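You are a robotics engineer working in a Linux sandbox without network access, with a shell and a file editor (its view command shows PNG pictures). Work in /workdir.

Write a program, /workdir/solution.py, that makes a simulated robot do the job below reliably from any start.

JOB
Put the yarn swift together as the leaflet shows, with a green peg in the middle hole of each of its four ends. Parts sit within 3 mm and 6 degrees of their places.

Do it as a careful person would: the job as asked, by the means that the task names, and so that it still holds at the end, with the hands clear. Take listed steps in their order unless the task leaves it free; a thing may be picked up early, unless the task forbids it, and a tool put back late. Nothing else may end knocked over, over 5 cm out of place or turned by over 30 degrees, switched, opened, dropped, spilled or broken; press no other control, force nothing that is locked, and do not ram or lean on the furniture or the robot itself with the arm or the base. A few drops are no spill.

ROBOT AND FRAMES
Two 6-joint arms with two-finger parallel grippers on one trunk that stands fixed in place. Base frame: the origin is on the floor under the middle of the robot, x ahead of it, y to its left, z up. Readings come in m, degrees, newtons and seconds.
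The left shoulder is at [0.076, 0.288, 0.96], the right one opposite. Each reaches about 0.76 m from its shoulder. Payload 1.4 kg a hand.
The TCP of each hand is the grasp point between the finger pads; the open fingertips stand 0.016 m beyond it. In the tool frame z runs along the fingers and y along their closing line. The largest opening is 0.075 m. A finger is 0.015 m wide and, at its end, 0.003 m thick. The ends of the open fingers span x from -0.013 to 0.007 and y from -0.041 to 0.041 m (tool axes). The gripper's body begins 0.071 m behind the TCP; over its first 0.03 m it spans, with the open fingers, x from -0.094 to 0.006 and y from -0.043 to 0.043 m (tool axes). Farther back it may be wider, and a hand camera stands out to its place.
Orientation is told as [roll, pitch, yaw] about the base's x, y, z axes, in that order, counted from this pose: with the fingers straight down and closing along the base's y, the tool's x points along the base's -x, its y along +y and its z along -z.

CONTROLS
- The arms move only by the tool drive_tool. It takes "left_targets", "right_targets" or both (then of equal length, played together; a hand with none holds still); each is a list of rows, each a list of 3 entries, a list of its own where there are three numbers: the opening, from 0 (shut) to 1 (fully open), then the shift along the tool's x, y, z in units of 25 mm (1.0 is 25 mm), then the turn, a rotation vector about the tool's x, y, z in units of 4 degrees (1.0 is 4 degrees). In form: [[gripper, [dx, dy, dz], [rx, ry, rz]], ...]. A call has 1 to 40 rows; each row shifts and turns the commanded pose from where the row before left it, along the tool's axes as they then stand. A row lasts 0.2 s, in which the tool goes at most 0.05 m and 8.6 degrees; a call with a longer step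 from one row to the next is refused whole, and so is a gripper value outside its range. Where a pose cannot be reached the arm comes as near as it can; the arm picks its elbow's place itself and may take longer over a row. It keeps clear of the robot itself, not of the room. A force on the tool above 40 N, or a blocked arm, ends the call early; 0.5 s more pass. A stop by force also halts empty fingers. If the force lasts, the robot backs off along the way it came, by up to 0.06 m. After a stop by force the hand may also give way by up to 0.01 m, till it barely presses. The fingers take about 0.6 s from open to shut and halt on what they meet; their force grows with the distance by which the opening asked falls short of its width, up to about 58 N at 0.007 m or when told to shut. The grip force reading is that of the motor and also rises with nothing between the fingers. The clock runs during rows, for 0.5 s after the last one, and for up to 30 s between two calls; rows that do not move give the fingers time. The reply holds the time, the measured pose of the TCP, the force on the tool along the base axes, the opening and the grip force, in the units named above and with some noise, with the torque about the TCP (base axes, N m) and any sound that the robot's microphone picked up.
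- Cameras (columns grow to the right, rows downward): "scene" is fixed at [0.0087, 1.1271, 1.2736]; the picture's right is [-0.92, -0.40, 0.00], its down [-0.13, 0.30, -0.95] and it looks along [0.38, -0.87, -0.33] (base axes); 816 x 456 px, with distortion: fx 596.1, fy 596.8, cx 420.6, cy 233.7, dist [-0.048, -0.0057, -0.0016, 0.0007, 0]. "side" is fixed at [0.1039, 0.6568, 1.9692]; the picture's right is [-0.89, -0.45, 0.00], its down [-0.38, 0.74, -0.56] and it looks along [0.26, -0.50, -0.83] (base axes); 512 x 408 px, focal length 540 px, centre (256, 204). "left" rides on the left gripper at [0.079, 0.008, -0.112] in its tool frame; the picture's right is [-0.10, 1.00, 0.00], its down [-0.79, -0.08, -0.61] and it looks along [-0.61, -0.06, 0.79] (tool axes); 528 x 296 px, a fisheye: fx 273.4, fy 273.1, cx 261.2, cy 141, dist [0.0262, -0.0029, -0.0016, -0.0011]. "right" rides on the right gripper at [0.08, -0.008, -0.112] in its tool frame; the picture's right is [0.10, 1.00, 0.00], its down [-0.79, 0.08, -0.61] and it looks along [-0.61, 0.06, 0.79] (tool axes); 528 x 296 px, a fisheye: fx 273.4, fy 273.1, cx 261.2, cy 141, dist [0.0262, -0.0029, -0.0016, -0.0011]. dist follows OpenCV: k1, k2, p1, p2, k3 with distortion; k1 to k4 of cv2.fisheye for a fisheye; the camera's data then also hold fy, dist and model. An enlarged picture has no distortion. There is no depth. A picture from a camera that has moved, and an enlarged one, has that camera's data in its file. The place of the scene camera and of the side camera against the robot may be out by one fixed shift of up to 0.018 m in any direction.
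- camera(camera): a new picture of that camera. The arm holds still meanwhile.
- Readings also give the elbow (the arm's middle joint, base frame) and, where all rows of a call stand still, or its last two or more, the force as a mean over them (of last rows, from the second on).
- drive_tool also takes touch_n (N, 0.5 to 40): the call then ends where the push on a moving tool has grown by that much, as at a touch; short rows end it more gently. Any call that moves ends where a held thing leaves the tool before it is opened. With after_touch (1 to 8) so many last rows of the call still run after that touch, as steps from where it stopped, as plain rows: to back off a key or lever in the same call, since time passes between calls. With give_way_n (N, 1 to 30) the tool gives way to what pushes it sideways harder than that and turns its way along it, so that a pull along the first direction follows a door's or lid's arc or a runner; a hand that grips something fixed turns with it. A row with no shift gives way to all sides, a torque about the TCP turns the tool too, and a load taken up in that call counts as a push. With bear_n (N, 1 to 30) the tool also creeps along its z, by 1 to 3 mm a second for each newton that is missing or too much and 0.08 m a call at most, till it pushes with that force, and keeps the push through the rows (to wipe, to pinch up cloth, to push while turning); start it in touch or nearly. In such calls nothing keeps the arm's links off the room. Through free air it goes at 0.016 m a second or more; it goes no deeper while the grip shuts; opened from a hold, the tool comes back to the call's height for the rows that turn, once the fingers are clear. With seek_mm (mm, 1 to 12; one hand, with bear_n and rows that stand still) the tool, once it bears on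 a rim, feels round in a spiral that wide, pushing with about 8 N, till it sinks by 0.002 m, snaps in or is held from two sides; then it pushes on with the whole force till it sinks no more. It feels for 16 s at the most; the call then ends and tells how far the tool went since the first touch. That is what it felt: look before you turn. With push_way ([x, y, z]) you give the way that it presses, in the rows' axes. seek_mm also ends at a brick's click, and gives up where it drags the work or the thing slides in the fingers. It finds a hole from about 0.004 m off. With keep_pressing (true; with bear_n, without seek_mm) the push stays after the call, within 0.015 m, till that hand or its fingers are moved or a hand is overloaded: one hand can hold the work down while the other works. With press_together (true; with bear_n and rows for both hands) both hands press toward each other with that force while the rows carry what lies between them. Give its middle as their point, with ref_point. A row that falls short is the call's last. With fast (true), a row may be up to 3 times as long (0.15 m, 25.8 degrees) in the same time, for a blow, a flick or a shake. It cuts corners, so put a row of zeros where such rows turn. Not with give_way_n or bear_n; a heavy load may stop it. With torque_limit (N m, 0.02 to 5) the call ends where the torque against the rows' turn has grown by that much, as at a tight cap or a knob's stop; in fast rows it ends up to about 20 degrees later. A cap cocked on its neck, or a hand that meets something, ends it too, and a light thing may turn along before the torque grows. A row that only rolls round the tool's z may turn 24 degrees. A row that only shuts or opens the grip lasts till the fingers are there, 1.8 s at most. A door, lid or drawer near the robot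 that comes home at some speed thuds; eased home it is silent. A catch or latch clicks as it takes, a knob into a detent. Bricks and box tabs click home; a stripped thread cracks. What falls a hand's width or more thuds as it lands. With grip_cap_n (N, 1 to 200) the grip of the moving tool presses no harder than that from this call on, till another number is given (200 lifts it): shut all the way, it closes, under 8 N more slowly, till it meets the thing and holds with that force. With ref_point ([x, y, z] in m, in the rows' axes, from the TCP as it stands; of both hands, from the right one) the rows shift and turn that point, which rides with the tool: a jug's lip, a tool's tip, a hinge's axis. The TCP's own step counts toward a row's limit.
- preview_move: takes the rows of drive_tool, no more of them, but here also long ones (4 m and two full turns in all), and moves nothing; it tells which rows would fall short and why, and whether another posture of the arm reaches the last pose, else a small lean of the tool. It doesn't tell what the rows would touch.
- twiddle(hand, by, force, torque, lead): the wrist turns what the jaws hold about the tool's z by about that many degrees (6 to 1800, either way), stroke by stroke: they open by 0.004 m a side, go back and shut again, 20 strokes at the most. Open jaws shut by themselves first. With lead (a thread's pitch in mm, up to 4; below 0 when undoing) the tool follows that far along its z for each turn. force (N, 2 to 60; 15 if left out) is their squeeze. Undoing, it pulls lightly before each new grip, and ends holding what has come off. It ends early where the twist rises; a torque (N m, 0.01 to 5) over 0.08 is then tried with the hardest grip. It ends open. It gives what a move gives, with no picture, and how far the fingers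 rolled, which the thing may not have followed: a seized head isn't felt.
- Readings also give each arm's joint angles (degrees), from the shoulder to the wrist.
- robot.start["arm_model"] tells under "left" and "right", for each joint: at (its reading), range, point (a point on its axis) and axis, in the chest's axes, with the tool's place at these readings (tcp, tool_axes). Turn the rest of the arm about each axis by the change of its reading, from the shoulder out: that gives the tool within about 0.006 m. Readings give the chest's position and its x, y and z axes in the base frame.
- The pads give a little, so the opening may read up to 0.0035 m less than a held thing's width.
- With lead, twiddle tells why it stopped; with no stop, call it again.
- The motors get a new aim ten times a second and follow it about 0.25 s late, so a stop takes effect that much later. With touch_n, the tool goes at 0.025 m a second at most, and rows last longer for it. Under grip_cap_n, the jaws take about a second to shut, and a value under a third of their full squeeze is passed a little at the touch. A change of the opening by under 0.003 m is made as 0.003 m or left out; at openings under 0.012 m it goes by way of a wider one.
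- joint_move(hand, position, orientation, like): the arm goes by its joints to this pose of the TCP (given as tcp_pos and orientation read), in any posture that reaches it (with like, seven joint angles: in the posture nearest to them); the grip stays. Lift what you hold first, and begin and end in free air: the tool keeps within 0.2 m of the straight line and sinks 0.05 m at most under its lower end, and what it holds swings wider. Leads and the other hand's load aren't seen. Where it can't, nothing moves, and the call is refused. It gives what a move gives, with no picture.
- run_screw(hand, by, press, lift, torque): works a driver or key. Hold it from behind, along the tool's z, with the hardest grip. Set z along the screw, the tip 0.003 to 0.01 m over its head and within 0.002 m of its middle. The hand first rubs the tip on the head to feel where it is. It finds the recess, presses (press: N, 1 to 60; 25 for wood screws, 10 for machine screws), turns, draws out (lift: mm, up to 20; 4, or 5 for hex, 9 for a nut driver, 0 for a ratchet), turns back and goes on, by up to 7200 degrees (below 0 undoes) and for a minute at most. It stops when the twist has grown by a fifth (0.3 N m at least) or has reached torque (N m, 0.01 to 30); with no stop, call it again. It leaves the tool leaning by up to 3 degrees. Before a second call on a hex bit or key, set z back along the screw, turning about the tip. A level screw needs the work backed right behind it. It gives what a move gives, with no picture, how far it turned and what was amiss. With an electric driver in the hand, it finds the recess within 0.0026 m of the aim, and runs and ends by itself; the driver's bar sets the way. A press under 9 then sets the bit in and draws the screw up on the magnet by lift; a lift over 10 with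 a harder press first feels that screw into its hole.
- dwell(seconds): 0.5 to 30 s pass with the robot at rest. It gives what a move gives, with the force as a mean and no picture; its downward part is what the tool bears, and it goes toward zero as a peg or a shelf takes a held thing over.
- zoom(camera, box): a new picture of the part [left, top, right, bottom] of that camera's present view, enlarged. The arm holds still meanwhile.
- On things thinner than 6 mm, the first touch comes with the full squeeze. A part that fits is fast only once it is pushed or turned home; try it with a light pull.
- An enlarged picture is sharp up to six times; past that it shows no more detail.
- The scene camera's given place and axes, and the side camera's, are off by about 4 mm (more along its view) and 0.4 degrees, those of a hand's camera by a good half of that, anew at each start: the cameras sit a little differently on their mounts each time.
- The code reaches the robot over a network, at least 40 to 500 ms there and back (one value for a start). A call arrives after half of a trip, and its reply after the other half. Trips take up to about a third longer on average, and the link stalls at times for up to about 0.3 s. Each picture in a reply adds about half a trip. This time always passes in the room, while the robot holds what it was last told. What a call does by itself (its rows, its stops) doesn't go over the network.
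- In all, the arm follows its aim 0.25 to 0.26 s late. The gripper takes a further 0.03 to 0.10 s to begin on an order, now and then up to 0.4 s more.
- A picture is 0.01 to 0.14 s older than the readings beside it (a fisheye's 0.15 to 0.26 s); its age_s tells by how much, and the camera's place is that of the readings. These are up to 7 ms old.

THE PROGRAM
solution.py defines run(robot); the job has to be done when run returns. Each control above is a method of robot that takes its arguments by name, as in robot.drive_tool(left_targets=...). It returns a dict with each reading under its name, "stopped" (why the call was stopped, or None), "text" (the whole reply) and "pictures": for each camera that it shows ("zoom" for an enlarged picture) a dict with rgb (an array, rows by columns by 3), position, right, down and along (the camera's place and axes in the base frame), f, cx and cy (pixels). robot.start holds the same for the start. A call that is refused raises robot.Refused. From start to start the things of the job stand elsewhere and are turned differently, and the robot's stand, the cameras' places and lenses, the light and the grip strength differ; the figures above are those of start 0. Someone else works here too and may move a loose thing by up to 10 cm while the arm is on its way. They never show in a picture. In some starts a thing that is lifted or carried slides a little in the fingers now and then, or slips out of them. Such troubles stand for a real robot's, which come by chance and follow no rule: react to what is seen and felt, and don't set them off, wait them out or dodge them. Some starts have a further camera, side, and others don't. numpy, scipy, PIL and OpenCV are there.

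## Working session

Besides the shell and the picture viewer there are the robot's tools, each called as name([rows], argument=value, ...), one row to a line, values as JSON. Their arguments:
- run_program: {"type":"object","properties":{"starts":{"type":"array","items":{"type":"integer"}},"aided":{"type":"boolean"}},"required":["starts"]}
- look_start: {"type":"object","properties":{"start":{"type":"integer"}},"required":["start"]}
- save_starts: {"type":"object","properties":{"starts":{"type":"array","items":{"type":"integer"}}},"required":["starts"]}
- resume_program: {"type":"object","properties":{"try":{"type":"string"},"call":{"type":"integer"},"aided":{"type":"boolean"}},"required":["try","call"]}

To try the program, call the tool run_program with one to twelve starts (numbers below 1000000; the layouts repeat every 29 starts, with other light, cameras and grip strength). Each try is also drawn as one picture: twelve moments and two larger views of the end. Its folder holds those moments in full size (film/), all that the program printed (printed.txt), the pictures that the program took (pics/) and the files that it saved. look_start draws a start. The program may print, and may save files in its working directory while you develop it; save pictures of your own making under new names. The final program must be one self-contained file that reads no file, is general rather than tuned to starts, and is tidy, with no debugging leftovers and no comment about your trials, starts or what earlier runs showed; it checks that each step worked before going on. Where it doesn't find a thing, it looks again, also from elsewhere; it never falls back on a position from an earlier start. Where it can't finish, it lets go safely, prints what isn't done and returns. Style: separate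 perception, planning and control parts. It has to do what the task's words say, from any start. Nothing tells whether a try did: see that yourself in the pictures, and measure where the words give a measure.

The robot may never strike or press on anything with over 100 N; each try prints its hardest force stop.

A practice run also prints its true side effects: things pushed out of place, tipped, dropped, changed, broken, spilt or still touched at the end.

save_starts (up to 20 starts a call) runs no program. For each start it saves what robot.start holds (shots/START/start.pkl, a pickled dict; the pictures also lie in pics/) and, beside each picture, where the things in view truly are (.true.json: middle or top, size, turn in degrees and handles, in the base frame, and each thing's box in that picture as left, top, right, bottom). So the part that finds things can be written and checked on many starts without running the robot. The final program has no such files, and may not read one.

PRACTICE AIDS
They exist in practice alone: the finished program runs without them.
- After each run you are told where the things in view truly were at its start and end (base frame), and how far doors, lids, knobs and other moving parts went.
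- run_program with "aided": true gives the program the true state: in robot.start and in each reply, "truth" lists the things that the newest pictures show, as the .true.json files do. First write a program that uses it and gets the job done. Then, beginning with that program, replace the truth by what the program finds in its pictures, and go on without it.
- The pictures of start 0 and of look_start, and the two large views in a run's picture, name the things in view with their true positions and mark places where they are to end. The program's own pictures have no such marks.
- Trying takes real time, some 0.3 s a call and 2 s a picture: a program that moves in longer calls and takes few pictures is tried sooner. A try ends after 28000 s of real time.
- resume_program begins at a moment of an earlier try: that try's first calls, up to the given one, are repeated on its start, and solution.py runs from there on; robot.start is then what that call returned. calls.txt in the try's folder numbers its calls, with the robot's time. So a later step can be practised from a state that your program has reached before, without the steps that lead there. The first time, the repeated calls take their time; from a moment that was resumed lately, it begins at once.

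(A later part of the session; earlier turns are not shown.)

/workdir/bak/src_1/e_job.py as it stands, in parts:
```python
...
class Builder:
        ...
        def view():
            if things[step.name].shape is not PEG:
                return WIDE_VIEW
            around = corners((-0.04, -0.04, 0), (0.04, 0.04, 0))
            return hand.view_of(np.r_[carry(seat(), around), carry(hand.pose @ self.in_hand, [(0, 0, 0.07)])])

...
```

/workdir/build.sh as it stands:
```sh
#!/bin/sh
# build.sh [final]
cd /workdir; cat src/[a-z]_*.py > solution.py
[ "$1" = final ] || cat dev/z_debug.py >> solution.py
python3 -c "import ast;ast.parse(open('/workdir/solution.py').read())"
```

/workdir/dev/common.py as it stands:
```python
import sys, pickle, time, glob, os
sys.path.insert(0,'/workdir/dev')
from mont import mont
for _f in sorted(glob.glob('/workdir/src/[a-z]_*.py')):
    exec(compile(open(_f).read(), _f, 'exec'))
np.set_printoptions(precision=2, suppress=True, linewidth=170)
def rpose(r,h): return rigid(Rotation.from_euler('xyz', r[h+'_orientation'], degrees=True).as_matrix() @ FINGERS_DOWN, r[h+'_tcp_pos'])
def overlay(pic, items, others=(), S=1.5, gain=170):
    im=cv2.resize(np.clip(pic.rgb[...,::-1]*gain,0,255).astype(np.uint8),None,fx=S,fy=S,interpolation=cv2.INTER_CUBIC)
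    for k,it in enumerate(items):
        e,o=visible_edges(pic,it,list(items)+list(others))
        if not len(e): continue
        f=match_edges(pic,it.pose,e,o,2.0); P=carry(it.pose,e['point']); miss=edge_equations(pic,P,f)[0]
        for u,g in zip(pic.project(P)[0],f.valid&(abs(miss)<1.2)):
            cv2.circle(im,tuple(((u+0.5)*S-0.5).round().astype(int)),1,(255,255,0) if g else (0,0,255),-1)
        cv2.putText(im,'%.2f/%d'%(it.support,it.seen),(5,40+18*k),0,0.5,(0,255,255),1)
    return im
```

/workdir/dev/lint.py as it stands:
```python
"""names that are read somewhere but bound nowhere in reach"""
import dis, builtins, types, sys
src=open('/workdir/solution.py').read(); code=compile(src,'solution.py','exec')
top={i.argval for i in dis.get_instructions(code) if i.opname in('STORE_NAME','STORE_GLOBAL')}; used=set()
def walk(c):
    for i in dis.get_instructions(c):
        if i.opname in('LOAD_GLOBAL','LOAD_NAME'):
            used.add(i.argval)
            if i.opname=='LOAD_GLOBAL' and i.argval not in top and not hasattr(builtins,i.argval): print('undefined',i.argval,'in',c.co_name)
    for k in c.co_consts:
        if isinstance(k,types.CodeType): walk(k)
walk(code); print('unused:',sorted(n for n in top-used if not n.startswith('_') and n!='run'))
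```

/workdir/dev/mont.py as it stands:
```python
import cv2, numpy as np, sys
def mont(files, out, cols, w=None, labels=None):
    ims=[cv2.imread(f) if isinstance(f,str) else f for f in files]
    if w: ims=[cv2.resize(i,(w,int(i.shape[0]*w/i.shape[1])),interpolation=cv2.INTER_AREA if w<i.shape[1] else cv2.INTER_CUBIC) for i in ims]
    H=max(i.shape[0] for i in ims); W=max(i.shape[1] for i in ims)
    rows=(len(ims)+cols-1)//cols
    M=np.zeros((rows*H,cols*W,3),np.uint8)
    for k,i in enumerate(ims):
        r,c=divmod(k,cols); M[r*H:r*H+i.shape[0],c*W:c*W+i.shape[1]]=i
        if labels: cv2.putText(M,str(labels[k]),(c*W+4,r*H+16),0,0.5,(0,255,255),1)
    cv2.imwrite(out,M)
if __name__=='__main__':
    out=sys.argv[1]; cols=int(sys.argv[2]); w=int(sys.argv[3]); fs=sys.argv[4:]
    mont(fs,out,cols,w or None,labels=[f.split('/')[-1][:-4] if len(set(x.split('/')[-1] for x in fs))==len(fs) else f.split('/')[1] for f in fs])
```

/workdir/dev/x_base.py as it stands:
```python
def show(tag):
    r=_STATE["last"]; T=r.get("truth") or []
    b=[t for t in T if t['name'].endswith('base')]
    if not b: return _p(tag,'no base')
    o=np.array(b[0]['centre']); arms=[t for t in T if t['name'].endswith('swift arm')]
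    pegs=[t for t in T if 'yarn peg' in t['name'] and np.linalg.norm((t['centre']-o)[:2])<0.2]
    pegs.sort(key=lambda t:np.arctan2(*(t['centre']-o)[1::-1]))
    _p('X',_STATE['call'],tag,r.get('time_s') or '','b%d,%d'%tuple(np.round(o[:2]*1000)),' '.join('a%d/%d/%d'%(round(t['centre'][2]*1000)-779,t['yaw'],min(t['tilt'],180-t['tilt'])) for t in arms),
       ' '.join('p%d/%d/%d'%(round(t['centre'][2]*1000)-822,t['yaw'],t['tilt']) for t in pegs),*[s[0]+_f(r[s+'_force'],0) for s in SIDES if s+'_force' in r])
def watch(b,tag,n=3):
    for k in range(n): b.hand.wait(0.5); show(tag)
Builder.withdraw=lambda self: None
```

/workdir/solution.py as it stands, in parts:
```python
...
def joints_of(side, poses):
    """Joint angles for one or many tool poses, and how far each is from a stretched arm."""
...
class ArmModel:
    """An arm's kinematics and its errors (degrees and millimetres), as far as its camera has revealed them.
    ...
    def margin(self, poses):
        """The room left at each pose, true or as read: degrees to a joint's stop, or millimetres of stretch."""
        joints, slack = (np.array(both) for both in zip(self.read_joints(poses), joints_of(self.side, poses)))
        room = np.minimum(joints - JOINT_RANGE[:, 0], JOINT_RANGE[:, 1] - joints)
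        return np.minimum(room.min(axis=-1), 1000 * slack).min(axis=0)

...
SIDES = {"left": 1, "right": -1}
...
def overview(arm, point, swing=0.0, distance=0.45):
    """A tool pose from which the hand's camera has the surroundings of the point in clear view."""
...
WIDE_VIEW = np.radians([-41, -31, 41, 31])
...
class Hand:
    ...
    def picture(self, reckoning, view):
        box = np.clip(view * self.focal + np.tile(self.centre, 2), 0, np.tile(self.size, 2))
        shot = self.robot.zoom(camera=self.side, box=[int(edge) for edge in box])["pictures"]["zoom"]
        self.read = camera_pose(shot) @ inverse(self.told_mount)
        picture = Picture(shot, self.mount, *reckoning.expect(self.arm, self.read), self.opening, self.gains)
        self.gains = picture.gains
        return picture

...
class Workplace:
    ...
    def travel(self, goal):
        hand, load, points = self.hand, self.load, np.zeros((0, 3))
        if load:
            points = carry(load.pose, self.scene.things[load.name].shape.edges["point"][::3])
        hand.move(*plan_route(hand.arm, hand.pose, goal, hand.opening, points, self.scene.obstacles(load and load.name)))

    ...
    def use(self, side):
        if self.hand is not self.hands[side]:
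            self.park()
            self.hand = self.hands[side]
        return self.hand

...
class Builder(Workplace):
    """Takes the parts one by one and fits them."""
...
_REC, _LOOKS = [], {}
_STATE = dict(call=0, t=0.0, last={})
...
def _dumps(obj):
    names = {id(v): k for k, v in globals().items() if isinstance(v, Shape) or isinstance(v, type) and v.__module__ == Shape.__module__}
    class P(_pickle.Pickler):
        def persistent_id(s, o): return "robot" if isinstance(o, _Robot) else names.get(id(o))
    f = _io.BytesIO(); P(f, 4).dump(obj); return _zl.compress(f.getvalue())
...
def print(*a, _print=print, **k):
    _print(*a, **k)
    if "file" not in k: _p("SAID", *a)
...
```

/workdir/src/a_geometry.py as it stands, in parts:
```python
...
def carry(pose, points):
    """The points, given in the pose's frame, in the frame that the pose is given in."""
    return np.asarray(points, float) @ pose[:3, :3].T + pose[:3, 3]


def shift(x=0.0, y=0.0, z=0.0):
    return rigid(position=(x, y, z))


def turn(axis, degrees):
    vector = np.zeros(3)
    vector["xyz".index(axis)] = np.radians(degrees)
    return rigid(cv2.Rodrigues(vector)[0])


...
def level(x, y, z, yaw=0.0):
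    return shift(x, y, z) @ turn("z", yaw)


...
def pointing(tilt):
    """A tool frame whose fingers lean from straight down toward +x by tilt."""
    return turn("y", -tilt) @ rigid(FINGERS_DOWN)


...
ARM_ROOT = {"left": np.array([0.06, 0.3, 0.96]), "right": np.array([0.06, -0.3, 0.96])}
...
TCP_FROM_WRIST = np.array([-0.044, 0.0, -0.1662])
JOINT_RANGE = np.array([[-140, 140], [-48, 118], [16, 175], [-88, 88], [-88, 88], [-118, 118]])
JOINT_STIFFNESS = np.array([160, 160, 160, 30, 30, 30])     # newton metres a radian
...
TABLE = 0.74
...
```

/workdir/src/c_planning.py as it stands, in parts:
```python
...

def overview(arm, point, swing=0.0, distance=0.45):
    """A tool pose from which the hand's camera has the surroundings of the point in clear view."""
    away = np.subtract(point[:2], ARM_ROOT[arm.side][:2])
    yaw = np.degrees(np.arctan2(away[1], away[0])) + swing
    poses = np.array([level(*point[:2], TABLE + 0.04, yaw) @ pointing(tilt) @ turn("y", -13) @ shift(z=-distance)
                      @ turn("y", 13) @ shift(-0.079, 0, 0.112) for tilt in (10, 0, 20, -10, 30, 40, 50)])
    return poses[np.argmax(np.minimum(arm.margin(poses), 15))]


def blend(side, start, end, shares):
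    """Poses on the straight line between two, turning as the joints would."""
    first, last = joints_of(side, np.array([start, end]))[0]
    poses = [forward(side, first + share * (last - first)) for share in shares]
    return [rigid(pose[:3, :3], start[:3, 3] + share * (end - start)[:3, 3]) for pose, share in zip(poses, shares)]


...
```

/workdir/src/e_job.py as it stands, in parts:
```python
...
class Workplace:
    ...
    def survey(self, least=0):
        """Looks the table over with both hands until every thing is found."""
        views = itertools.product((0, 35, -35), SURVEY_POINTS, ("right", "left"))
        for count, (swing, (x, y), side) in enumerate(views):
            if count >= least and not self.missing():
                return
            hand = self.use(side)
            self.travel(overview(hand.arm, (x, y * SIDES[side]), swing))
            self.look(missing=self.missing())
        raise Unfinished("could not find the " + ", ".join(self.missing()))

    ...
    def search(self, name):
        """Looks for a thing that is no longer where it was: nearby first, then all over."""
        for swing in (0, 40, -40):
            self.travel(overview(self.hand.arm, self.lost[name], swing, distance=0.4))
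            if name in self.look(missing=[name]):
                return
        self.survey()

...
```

View /workdir/dev/m1.png

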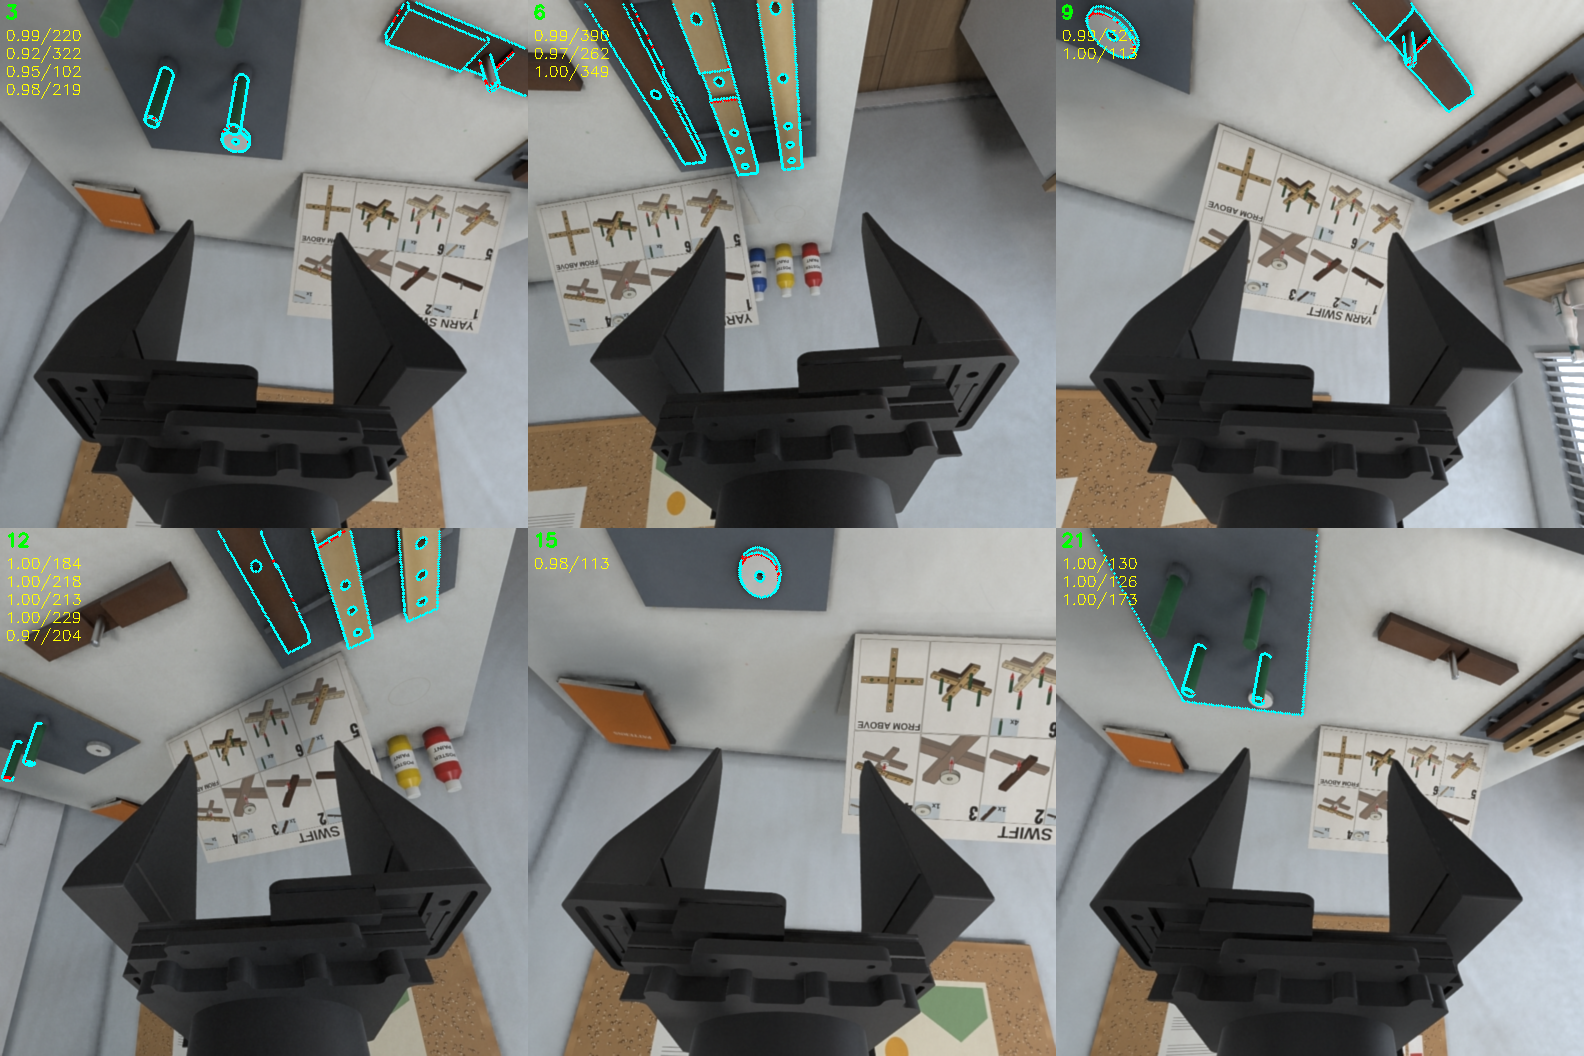

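```bash
cd /workdir && cat > dev/x3.py <<'E'
def experiment(b):
    for side in SIDES: b.use(side)
    for side in ("right","left"):
        hand=b.use(side)
        for x,y in [(0.45,0.3),(0.35,0.28),(0.58,0.3),(0.72,0.4),(0.6,0.05),(0.47,0.05),(0.35,0.03)]:
            b.travel(overview(hand.arm,(x,y*SIDES[side])))
            _LOOKS[_STATE["call"]+1]=_dumps((b,(),{},None))
            hand.picture(b.reckoning,WIDE_VIEW)
Builder.build=experiment
E
./build.sh; python3 dev/lint.py; cat dev/x_base.py dev/x3.py >> solution.py; cd dev; python3 - <<'E'
from common import *
arm=ArmModel('left')
for p in [(0.45,0.3),(0.35,0.28),(0.58,0.3),(0.72,0.4),(0.6,0.05),(0.47,0.05),(0.35,0.03),(0.28,0.0),(0.25,0.3)]:
    o=overview(arm,p); print(p,o[:3,3],'tilt %.0f'%np.degrees(np.arctan2(np.hypot(*o[:2,2])*np.sign(o[0,2]),-o[2,2])),arm.margin(o).round(0),joints_of('left',o)[0].round(0))
E
```

```text
unused: []
(0.45, 0.3) [0.27 0.3  1.05] tilt 30 19.0 [  0. -29. 112.  68.  -0.   0.]
(0.35, 0.28) [0.22 0.29 1.08] tilt 20 2.0 [ -4. -27. 101.  86.   0.   0.]
(0.58, 0.3) [0.4  0.3  1.05] tilt 30 29.0 [ 0. -2. 93. 59. -0.  0.]
(0.72, 0.4) [0.54 0.37 1.05] tilt 30 16.0 [ 9. 36. 42. 72.  0.  0.]
(0.6, 0.05) [0.43 0.13 1.05] tilt 30 27.0 [-25.  15.  74.  61.  -0.   0.]
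(0.47, 0.05) [0.31 0.15 1.05] tilt 30 27.0 [-31. -11. 100.  61.  -0.  -0.]
(0.35, 0.03) [0.22 0.15 1.05] tilt 30 20.0 [-43. -28. 111.  67.   0.   0.]
(0.28, 0.0) [0.17 0.15 1.05] tilt 30 15.0 [-54. -33. 113.  70.  -0.  -0.]
(0.25, 0.3) [0.12 0.3  1.08] tilt 20 -12.0 [  0. -45. 105. 100.  -0.   0.]
```

```bash
cd /workdir && python3 - <<'E'
p='src/c_planning.py'; s=open(p).read()
a=s.index("def overview("); b=s.index("def blend(")
s=s[:a]+'''def overview(arm, point, swing=0.0):
    """A tool pose from which the hand's camera has the surroundings of the point in clear view."""
    away = np.subtract(point[:2], ARM_ROOT[arm.side][:2])
    target = level(*point[:2], TABLE + 0.04, np.degrees(np.arctan2(away[1], away[0])) + swing)
    poses = np.array([target @ pointing(tilt) @ turn("y", -sight) @ shift(z=-distance) @ turn("y", sight)
                      @ shift(*-CAMERA_PLACE) for distance in (0.45, 0.4, 0.35) for sight in (17, 11)
                      for tilt in (10, 0, 15, 20, 25, 30, -10, 38)])
    poses = poses[poses[:, 2, 3] > TABLE + 0.19]
    return poses[np.argmax(np.minimum(arm.margin(poses), 11))]


'''+s[b:]
open(p,'w').write(s)
p='src/a_geometry.py'; s=open(p).read()
s=s.replace("JOINT_RANGE =","CAMERA_PLACE = np.array([0.079, 0.0, -0.112])   # in the tool frame\nJOINT_RANGE =",1)
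open(p,'w').write(s)
p='src/e_job.py'; s=open(p).read()
s=s.replace(", swing, distance=0.4))",", swing))")
open(p,'w').write(s)
E
cd dev; python3 - <<'E'
from common import *
arm=ArmModel('left')
for p in [(0.45,0.3),(0.35,0.28),(0.58,0.3),(0.72,0.4),(0.6,0.05),(0.47,0.05),(0.35,0.03),(0.28,0.0),(0.25,0.3),(0.4,-0.1),(0.55,-0.2)]:
    o=overview(arm,p); c=carry(o,CAMERA_PLACE); t=np.degrees(np.arctan2(np.hypot(*o[:2,2])*np.sign(o[0,2]),-o[2,2])); d=np.hypot(*(c[:2]-p)); H=c[2]-0.76
    print(p,o[:3,3],'tilt %.0f'%t,'cover %.2f %.2f'%(H*np.tan(np.radians(t-3))-d,H*np.tan(np.radians(t+30))-d),arm.margin(o).round(0),joints_of('left',o)[0].round(0))
E
```

```text
(0.45, 0.3) [0.29 0.3  1.06] tilt 20 cover -0.15 0.18 12.0 [  0. -14.  98.  76.  -0.   0.]
(0.35, 0.28) [0.22 0.29 1.02] tilt 20 cover -0.14 0.16 14.0 [ -4. -32. 118.  74.   0.   0.]
(0.58, 0.3) [0.42 0.3  1.06] tilt 20 cover -0.15 0.18 12.0 [ 0. 14. 70. 76. -0.  0.]
(0.72, 0.4) [0.52 0.37 1.03] tilt 30 cover -0.16 0.24 27.0 [ 9. 26. 63. 61.  0.  0.]
(0.6, 0.05) [0.43 0.13 1.05] tilt 25 cover -0.16 0.21 20.0 [-25.  20.  67.  68.   0.   0.]
(0.47, 0.05) [0.33 0.13 1.06] tilt 20 cover -0.15 0.18 14.0 [-31.   5.  81.  74.  -0.  -0.]
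(0.35, 0.03) [0.23 0.14 1.06] tilt 20 cover -0.15 0.18 12.0 [-43. -13.  97.  76.   0.  -0.]
(0.28, 0.0) [0.17 0.15 1.05] tilt 25 cover -0.16 0.21 16.0 [-54. -29. 111.  72.  -0.  -0.]
(0.25, 0.3) [0.2  0.3  1.01] tilt 15 cover -0.08 0.18 11.0 [  0. -32. 121.  77.  -0.   0.]
(0.4, -0.1) [0.3  0.02 1.06] tilt 20 cover -0.15 0.18 12.0 [-50.  15.  68.  76.  -0.  -0.]
(0.55, -0.2) [ 0.41 -0.05  1.03] tilt 30 cover -0.16 0.24 22.0 [-46.  36.  47.  66.   0.   0.]
```

```bash
cd /workdir && sed -i 's/for tilt in (10, 0, 15, 20, 25, 30, -10, 38)\])/for tilt in (25, 20, 30, 15, 10, 38)])/' src/c_planning.py && sed -i 's/\[(0.45,0.3),.*(0.35,0.03)\]/[(0.45,0.3),(0.36,0.28),(0.58,0.32),(0.72,0.4),(0.6,0.05),(0.45,0.03),(0.33,0.03)]/' dev/x3.py && ./build.sh && cat dev/x_base.py dev/x3.py >> solution.py
```

```text
(no output)
```

run_program(starts=[29,30,31,32,33,34,35,36,37,38], aided=true)

```text
start 29: the program ran to its end; ended at 43 s after 30 calls; force stops 0; side effects: none; picture: runs/032_start29/film.png
truly, at the start (base frame, m): swift base middle [0.494, -0.008, 0.77], turned -12.0 degrees; dark cross foot middle [0.486, 0.196, 0.763], turned -14.0 degrees; bearing disc middle [0.653, -0.287, 0.752], turned -36.0 degrees; swift arm middle [0.505, 0.273, 0.763], turned -14.0 degrees; swift arm middle [0.524, 0.351, 0.763], turned -14.0 degrees; green yarn peg middle [0.411, -0.324, 0.798], turned -84.0 degrees; green yarn peg middle [0.421, -0.423, 0.798], turned -84.0 degrees; green yarn peg middle [0.51, -0.313, 0.798], turned -84.0 degrees; green yarn peg middle [0.521, -0.412, 0.798], turned -84.0 degrees; closet door middle [0.377, -0.766, 1.056], slid to 0.88 (shut 0.0, open 0.88); swift bar board middle [0.505, 0.273, 0.747], turned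 -104.0 degrees; swift peg board middle [0.516, -0.373, 0.752], turned -84.0 degrees
truly, at the end (base frame, m): swift base middle [0.494, -0.008, 0.77], turned -12.0 degrees; dark cross foot middle [0.486, 0.196, 0.763], turned -14.0 degrees; bearing disc middle [0.653, -0.287, 0.752], turned -36.0 degrees; swift arm middle [0.505, 0.273, 0.763], turned -14.0 degrees; swift arm middle [0.524, 0.351, 0.763], turned -14.0 degrees; green yarn peg middle [0.411, -0.324, 0.798], turned -84.0 degrees; green yarn peg middle [0.421, -0.423, 0.798], turned -84.0 degrees; green yarn peg middle [0.51, -0.313, 0.798], turned -84.0 degrees; green yarn peg middle [0.521, -0.412, 0.798], turned -84.0 degrees; swift peg board middle [0.516, -0.373, 0.752], turned -84.0 degrees; swift bar board middle [0.505, 0.273, 0.747], turned -104.0 degrees; closet door middle [0.377, -0.766, 1.056], slid to 0.88 (shut 0.0, open 0.88)
truly, parts that move: closet door slides from 0 (shut) to 880 (open) mm: 880 at the start, 880 to 880 on the way, 880 at the end
The yarn swift is together.

start 30: the program ran to its end; ended at 51 s after 30 calls; force stops 0; side effects: none; picture: runs/032_start30/film.png
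truly, at the start (base frame, m): swift base middle [0.441, -0.059, 0.77], turned 149.0 degrees; dark cross foot middle [0.459, 0.229, 0.763], turned 2.0 degrees; bearing disc middle [0.55, -0.354, 0.752], turned -74.0 degrees; swift arm middle [0.539, 0.32, 0.763], turned 6.0 degrees; swift arm middle [0.453, 0.388, 0.763], turned 2.0 degrees; green yarn peg middle [0.354, -0.231, 0.798], turned -98.0 degrees; green yarn peg middle [0.34, -0.33, 0.798], turned -98.0 degrees; green yarn peg middle [0.453, -0.245, 0.798], turned -98.0 degrees; green yarn peg middle [0.439, -0.344, 0.798], turned -98.0 degrees; swift peg board middle [0.444, -0.305, 0.752], turned -98.0 degrees; swift bar board middle [0.456, 0.309, 0.747], turned -88.0 degrees
truly, at the end (base frame, m): swift base middle [0.441, -0.059, 0.77], turned 149.0 degrees; dark cross foot middle [0.459, 0.229, 0.763], turned 2.0 degrees; bearing disc middle [0.55, -0.354, 0.752], turned -74.0 degrees; swift arm middle [0.539, 0.32, 0.763], turned 6.0 degrees; swift arm middle [0.453, 0.388, 0.763], turned 2.0 degrees; green yarn peg middle [0.354, -0.231, 0.798], turned -98.0 degrees; green yarn peg middle [0.34, -0.33, 0.798], turned -98.0 degrees; green yarn peg middle [0.453, -0.245, 0.798], turned -98.0 degrees; green yarn peg middle [0.439, -0.344, 0.798], turned -98.0 degrees; swift peg board middle [0.444, -0.305, 0.752], turned -98.0 degrees; closet door middle [0.327, -0.716, 1.056], slid to 0.88 (shut 0.0, open 0.88); swift bar board middle [0.456, 0.309, 0.747], turned -88.0 degrees
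truly, parts that move: closet door slides from 0 (shut) to 880 (open) mm: 880 at the start, 880 to 880 on the way, 880 at the end
The yarn swift is together.

start 31: the program ran to its end; ended at 44 s after 30 calls; force stops 0; side effects: none; picture: runs/032_start31/film.png
truly, at the start (base frame, m): swift base middle [0.541, 0.052, 0.77], turned 13.0 degrees; dark cross foot middle [0.491, 0.337, 0.763], turned 1.0 degrees; bearing disc middle [0.57, -0.18, 0.752], turned 65.0 degrees; swift arm middle [0.49, 0.417, 0.763], turned 1.0 degrees; swift arm middle [0.488, 0.497, 0.763], turned 1.0 degrees; green yarn peg middle [0.402, -0.13, 0.798], turned -91.0 degrees; green yarn peg middle [0.4, -0.23, 0.798], turned -91.0 degrees; green yarn peg middle [0.502, -0.132, 0.798], turned -91.0 degrees; green yarn peg middle [0.5, -0.232, 0.798], turned -91.0 degrees; closet door middle [0.377, -0.616, 1.056], slid to 0.88 (shut 0.0, open 0.88); swift bar board middle [0.49, 0.417, 0.747], turned -89.0 degrees; swift peg board middle [0.501, -0.192, 0.752], turned -91.0 degrees
truly, at the end (base frame, m): swift base middle [0.541, 0.052, 0.77], turned 13.0 degrees; dark cross foot middle [0.491, 0.337, 0.763], turned 1.0 degrees; bearing disc middle [0.57, -0.18, 0.752], turned 65.0 degrees; swift arm middle [0.49, 0.417, 0.763], turned 1.0 degrees; swift arm middle [0.488, 0.497, 0.763], turned 1.0 degrees; green yarn peg middle [0.402, -0.13, 0.798], turned -91.0 degrees; green yarn peg middle [0.4, -0.23, 0.798], turned -91.0 degrees; green yarn peg middle [0.502, -0.132, 0.798], turned -91.0 degrees; green yarn peg middle [0.5, -0.232, 0.798], turned -91.0 degrees; closet door middle [0.377, -0.616, 1.056], slid to 0.88 (shut 0.0,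 open 0.88); swift peg board middle [0.501, -0.192, 0.752], turned -91.0 degrees
truly, parts that move: closet door slides from 0 (shut) to 880 (open) mm: 880 at the start, 880 to 880 on the way, 880 at the end
The yarn swift is together.

start 32: the program ran to its end; ended at 41 s after 30 calls; force stops 0; side effects: none; picture: runs/032_start32/film.png
truly, at the start (base frame, m): swift base middle [0.546, 0.168, 0.77], turned 5.0 degrees; dark cross foot middle [0.529, 0.28, 0.763], turned 5.0 degrees; bearing disc middle [0.647, -0.143, 0.752], turned -78.0 degrees; swift arm middle [0.522, 0.36, 0.763], turned 5.0 degrees; swift arm middle [0.514, 0.44, 0.763], turned 5.0 degrees; green yarn peg middle [0.406, -0.197, 0.798], turned -80.0 degrees; green yarn peg middle [0.423, -0.295, 0.798], turned -80.0 degrees; green yarn peg middle [0.505, -0.18, 0.798], turned -80.0 degrees; green yarn peg middle [0.522, -0.278, 0.798], turned -80.0 degrees; swift peg board middle [0.515, -0.239, 0.752], turned -80.0 degrees; swift bar board middle [0.522, 0.36, 0.747], turned -85.0 degrees
truly, at the end (base frame, m): swift base middle [0.546, 0.168, 0.77], turned 5.0 degrees; dark cross foot middle [0.529, 0.28, 0.763], turned 5.0 degrees; bearing disc middle [0.647, -0.143, 0.752], turned -78.0 degrees; swift arm middle [0.522, 0.36, 0.763], turned 5.0 degrees; swift arm middle [0.514, 0.44, 0.763], turned 5.0 degrees; green yarn peg middle [0.406, -0.197, 0.798], turned -80.0 degrees; green yarn peg middle [0.423, -0.295, 0.798], turned -80.0 degrees; green yarn peg middle [0.505, -0.18, 0.798], turned -80.0 degrees; green yarn peg middle [0.522, -0.278, 0.798], turned -80.0 degrees; closet door middle [0.377, -0.666, 1.056], slid to 0.88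 (shut 0.0, open 0.88); swift peg board middle [0.515, -0.239, 0.752], turned -80.0 degrees
truly, parts that move: closet door slides from 0 (shut) to 880 (open) mm: 880 at the start, 880 to 880 on the way, 880 at the end
The yarn swift is together.

start 33: the program ran to its end; ended at 39 s after 30 calls; force stops 0; side effects: none; picture: runs/032_start33/film.png
truly, at the start (base frame, m): swift base middle [0.535, 0.044, 0.77], turned 62.0 degrees; dark cross foot middle [0.581, 0.25, 0.763], turned 6.0 degrees; bearing disc middle [0.692, -0.359, 0.752], turned -99.0 degrees; swift arm middle [0.572, 0.329, 0.763], turned 6.0 degrees; swift arm middle [0.563, 0.409, 0.763], turned 6.0 degrees; green yarn peg middle [0.448, -0.261, 0.798], turned -89.0 degrees; green yarn peg middle [0.45, -0.361, 0.798], turned -89.0 degrees; green yarn peg middle [0.548, -0.26, 0.798], turned -89.0 degrees; green yarn peg middle [0.55, -0.36, 0.798], turned -89.0 degrees; closet door middle [0.427, -0.716, 1.056], slid to 0.88 (shut 0.0, open 0.88); swift bar board middle [0.572, 0.329, 0.747], turned -84.0 degrees; swift peg board middle [0.549, -0.32, 0.752], turned -89.0 degrees
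truly, at the end (base frame, m): swift base middle [0.535, 0.044, 0.77], turned 62.0 degrees; dark cross foot middle [0.581, 0.25, 0.763], turned 6.0 degrees; bearing disc middle [0.692, -0.359, 0.752], turned -99.0 degrees; swift arm middle [0.572, 0.329, 0.763], turned 6.0 degrees; swift arm middle [0.563, 0.409, 0.763], turned 6.0 degrees; green yarn peg middle [0.448, -0.261, 0.798], turned -89.0 degrees; green yarn peg middle [0.45, -0.361, 0.798], turned -89.0 degrees; green yarn peg middle [0.548, -0.26, 0.798], turned -89.0 degrees; green yarn peg middle [0.55, -0.36, 0.798], turned -89.0 degrees; swift peg board middle [0.549, -0.32, 0.752], turned -89.0 degrees; closet door middle [0.427, -0.716, 1.056], slid to 0.88 (shut 0.0, open 0.88)
truly, parts that move: closet door slides from 0 (shut) to 880 (open) mm: 880 at the start, 880 to 880 on the way, 880 at the end
The yarn swift is together.

start 34: the program ran to its end; ended at 42 s after 30 calls; force stops 0; side effects: none; picture: runs/032_start34/film.png
truly, at the start (base frame, m): swift base middle [0.483, -0.217, 0.77], turned -175.0 degrees; dark cross foot middle [0.481, 0.141, 0.763], turned -7.0 degrees; bearing disc middle [0.761, -0.443, 0.746], turned 76.0 degrees; swift arm middle [0.491, 0.221, 0.763], turned -7.0 degrees; swift arm middle [0.5, 0.3, 0.763], turned -7.0 degrees; green yarn peg middle [0.396, -0.332, 0.798], turned -93.0 degrees; green yarn peg middle [0.39, -0.432, 0.798], turned -93.0 degrees; green yarn peg middle [0.496, -0.337, 0.798], turned -93.0 degrees; green yarn peg middle [0.49, -0.437, 0.798], turned -93.0 degrees; swift peg board middle [0.493, -0.397, 0.752], turned -93.0 degrees; swift bar board middle [0.491, 0.221, 0.747], turned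 -97.0 degrees
truly, at the end (base frame, m): swift base middle [0.483, -0.217, 0.77], turned -175.0 degrees; dark cross foot middle [0.481, 0.141, 0.763], turned -7.0 degrees; bearing disc middle [0.761, -0.443, 0.746], turned 76.0 degrees; swift arm middle [0.491, 0.221, 0.763], turned -7.0 degrees; swift arm middle [0.5, 0.3, 0.763], turned -7.0 degrees; green yarn peg middle [0.396, -0.332, 0.798], turned -93.0 degrees; green yarn peg middle [0.39, -0.432, 0.798], turned -93.0 degrees; green yarn peg middle [0.496, -0.337, 0.798], turned -93.0 degrees; green yarn peg middle [0.49, -0.437, 0.798], turned -93.0 degrees; swift peg board middle [0.493, -0.397, 0.752], turned -93.0 degrees; swift bar board middle [0.491, 0.221, 0.747], turned -97.0 degrees
The yarn swift is together.

start 35: the program ran to its end; ended at 44 s after 30 calls; force stops 0; side effects: none; picture: runs/032_start35/film.png
truly, at the start (base frame, m): swift base middle [0.49, 0.051, 0.77], turned -37.0 degrees; dark cross foot middle [0.444, 0.331, 0.763], turned -11.0 degrees; bearing disc middle [0.582, -0.154, 0.752], turned -4.0 degrees; swift arm middle [0.458, 0.409, 0.763], turned -11.0 degrees; swift arm middle [0.473, 0.488, 0.763], turned -11.0 degrees; green yarn peg middle [0.344, -0.16, 0.798], turned -90.0 degrees; green yarn peg middle [0.345, -0.26, 0.798], turned -90.0 degrees; green yarn peg middle [0.444, -0.159, 0.798], turned -90.0 degrees; green yarn peg middle [0.445, -0.259, 0.798], turned -90.0 degrees; closet door middle [0.327, -0.616, 1.056], slid to 0.88 (shut 0.0, open 0.88); swift bar board middle [0.458, 0.409, 0.747], turned -101.0 degrees; swift peg board middle [0.445, -0.219, 0.752], turned -90.0 degrees
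truly, at the end (base frame, m): swift base middle [0.49, 0.051, 0.77], turned -37.0 degrees; dark cross foot middle [0.444, 0.331, 0.763], turned -11.0 degrees; bearing disc middle [0.582, -0.154, 0.752], turned -4.0 degrees; swift arm middle [0.458, 0.409, 0.763], turned -11.0 degrees; swift arm middle [0.473, 0.488, 0.763], turned -11.0 degrees; green yarn peg middle [0.344, -0.16, 0.798], turned -90.0 degrees; green yarn peg middle [0.345, -0.26, 0.798], turned -90.0 degrees; green yarn peg middle [0.444, -0.159, 0.798], turned -90.0 degrees; green yarn peg middle [0.445, -0.259, 0.798], turned -90.0 degrees; closet door middle [0.327, -0.616, 1.056], slid to 0.88 (shut 0.0, open 0.88); swift peg board middle [0.445, -0.219, 0.752], turned -90.0 degrees
truly, parts that move: closet door slides from 0 (shut) to 880 (open) mm: 880 at the start, 880 to 880 on the way, 880 at the end
The yarn swift is together.

start 36: the program ran to its end; ended at 41 s after 30 calls; force stops 0; side effects: none; picture: runs/032_start36/film.png
truly, at the start (base frame, m): swift base middle [0.494, 0.075, 0.77], turned 46.0 degrees; dark cross foot middle [0.4, 0.28, 0.763], turned 5.0 degrees; bearing disc middle [0.521, -0.293, 0.752], turned 179.0 degrees; swift arm middle [0.393, 0.36, 0.763], turned 5.0 degrees; swift arm middle [0.385, 0.44, 0.763], turned 5.0 degrees; green yarn peg middle [0.315, -0.208, 0.798], turned -87.0 degrees; green yarn peg middle [0.32, -0.308, 0.798], turned -87.0 degrees; green yarn peg middle [0.415, -0.203, 0.798], turned -87.0 degrees; green yarn peg middle [0.42, -0.303, 0.798], turned -87.0 degrees; closet door middle [0.277, -0.666, 1.056], slid to 0.88 (shut 0.0, open 0.88); swift bar board middle [0.393, 0.36, 0.747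], turned -85.0 degrees; swift peg board middle [0.418, -0.263, 0.752], turned -87.0 degrees
truly, at the end (base frame, m): swift base middle [0.494, 0.075, 0.77], turned 46.0 degrees; dark cross foot middle [0.4, 0.28, 0.763], turned 5.0 degrees; bearing disc middle [0.521, -0.293, 0.752], turned 179.0 degrees; swift arm middle [0.393, 0.36, 0.763], turned 5.0 degrees; swift arm middle [0.385, 0.44, 0.763], turned 5.0 degrees; green yarn peg middle [0.315, -0.208, 0.798], turned -87.0 degrees; green yarn peg middle [0.32, -0.308, 0.798], turned -87.0 degrees; green yarn peg middle [0.415, -0.203, 0.798], turned -87.0 degrees; green yarn peg middle [0.42, -0.303, 0.798], turned -87.0 degrees; closet door middle [0.277, -0.666, 1.056], slid to 0.88 (shut 0.0, open 0.88); swift peg board middle [0.418, -0.263, 0.752], turned -87.0 degrees; swift bar board middle [0.393, 0.36, 0.747], turned -85.0 degrees
truly, parts that move: closet door slides from 0 (shut) to 880 (open) mm: 880 at the start, 880 to 880 on the way, 880 at the end
The yarn swift is together.

start 37: the program ran to its end; ended at 52 s after 30 calls; force stops 0; side effects: none; picture: runs/032_start37/film.png
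truly, at the start (base frame, m): swift base middle [0.379, 0.008, 0.77], turned 123.0 degrees; dark cross foot middle [0.405, 0.315, 0.763], turned -7.0 degrees; bearing disc middle [0.521, -0.159, 0.752], turned 141.0 degrees; swift arm middle [0.415, 0.395, 0.763], turned -7.0 degrees; swift arm middle [0.424, 0.474, 0.763], turned -7.0 degrees; green yarn peg middle [0.312, -0.198, 0.798], turned -95.0 degrees; green yarn peg middle [0.303, -0.297, 0.798], turned -95.0 degrees; green yarn peg middle [0.411, -0.207, 0.798], turned -95.0 degrees; green yarn peg middle [0.402, -0.306, 0.798], turned -95.0 degrees; swift peg board middle [0.406, -0.266, 0.752], turned -95.0 degrees; swift bar board middle [0.415, 0.395, 0.747], turned -97.0 degrees
truly, at the end (base frame, m): swift base middle [0.379, 0.008, 0.77], turned 123.0 degrees; dark cross foot middle [0.405, 0.315, 0.763], turned -7.0 degrees; bearing disc middle [0.521, -0.159, 0.752], turned 141.0 degrees; swift arm middle [0.415, 0.395, 0.763], turned -7.0 degrees; swift arm middle [0.424, 0.474, 0.763], turned -7.0 degrees; green yarn peg middle [0.312, -0.198, 0.798], turned -95.0 degrees; green yarn peg middle [0.303, -0.297, 0.798], turned -95.0 degrees; green yarn peg middle [0.411, -0.207, 0.798], turned -95.0 degrees; green yarn peg middle [0.402, -0.306, 0.798], turned -95.0 degrees; swift peg board middle [0.406, -0.266, 0.752], turned -95.0 degrees; closet door middle [0.277, -0.666, 1.056], slid to 0.88 (shut 0.0, open 0.88); swift bar board middle [0.415, 0.395, 0.747], turned -97.0 degrees
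truly, parts that move: closet door slides from 0 (shut) to 880 (open) mm: 880 at the start, 880 to 880 on the way, 880 at the end
The yarn swift is together.

start 38: the program ran to its end; ended at 45 s after 30 calls; force stops 0; side effects: none; picture: runs/032_start38/film.png
truly, at the start (base frame, m): swift base middle [0.408, -0.045, 0.77], turned 162.0 degrees; dark cross foot middle [0.454, 0.302, 0.763], turned 2.0 degrees; bearing disc middle [0.612, -0.124, 0.749], turned -95.0 degrees; swift arm middle [0.452, 0.382, 0.763], turned 2.0 degrees; swift arm middle [0.449, 0.462, 0.763], turned 2.0 degrees; green yarn peg middle [0.378, -0.213, 0.798], turned -88.0 degrees; green yarn peg middle [0.38, -0.313, 0.798], turned -88.0 degrees; green yarn peg middle [0.478, -0.21, 0.798], turned -88.0 degrees; green yarn peg middle [0.48, -0.31, 0.798], turned -88.0 degrees; closet door middle [0.327, -0.666, 1.056], slid to 0.88 (shut 0.0, open 0.88); swift bar board middle [0.452, 0.382, 0.747], turned -88.0 degrees; swift peg board middle [0.479, -0.27, 0.752], turned -88.0 degrees
truly, at the end (base frame, m): swift base middle [0.408, -0.045, 0.77], turned 162.0 degrees; dark cross foot middle [0.454, 0.302, 0.763], turned 2.0 degrees; bearing disc middle [0.612, -0.124, 0.749], turned -95.0 degrees; swift arm middle [0.452, 0.382, 0.763], turned 2.0 degrees; swift arm middle [0.449, 0.462, 0.763], turned 2.0 degrees; green yarn peg middle [0.378, -0.213, 0.798], turned -88.0 degrees; green yarn peg middle [0.38, -0.313, 0.798], turned -88.0 degrees; green yarn peg middle [0.478, -0.21, 0.798], turned -88.0 degrees; green yarn peg middle [0.48, -0.31, 0.798], turned -88.0 degrees; closet door middle [0.327, -0.666, 1.056], slid to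 0.88 (shut 0.0, open 0.88); swift peg board middle [0.479, -0.27, 0.752], turned -88.0 degrees; swift bar board middle [0.452, 0.382, 0.747], turned -88.0 degrees
truly, parts that move: closet door slides from 0 (shut) to 880 (open) mm: 880 at the start, 880 to 880 on the way, 880 at the end
The yarn swift is together.
```

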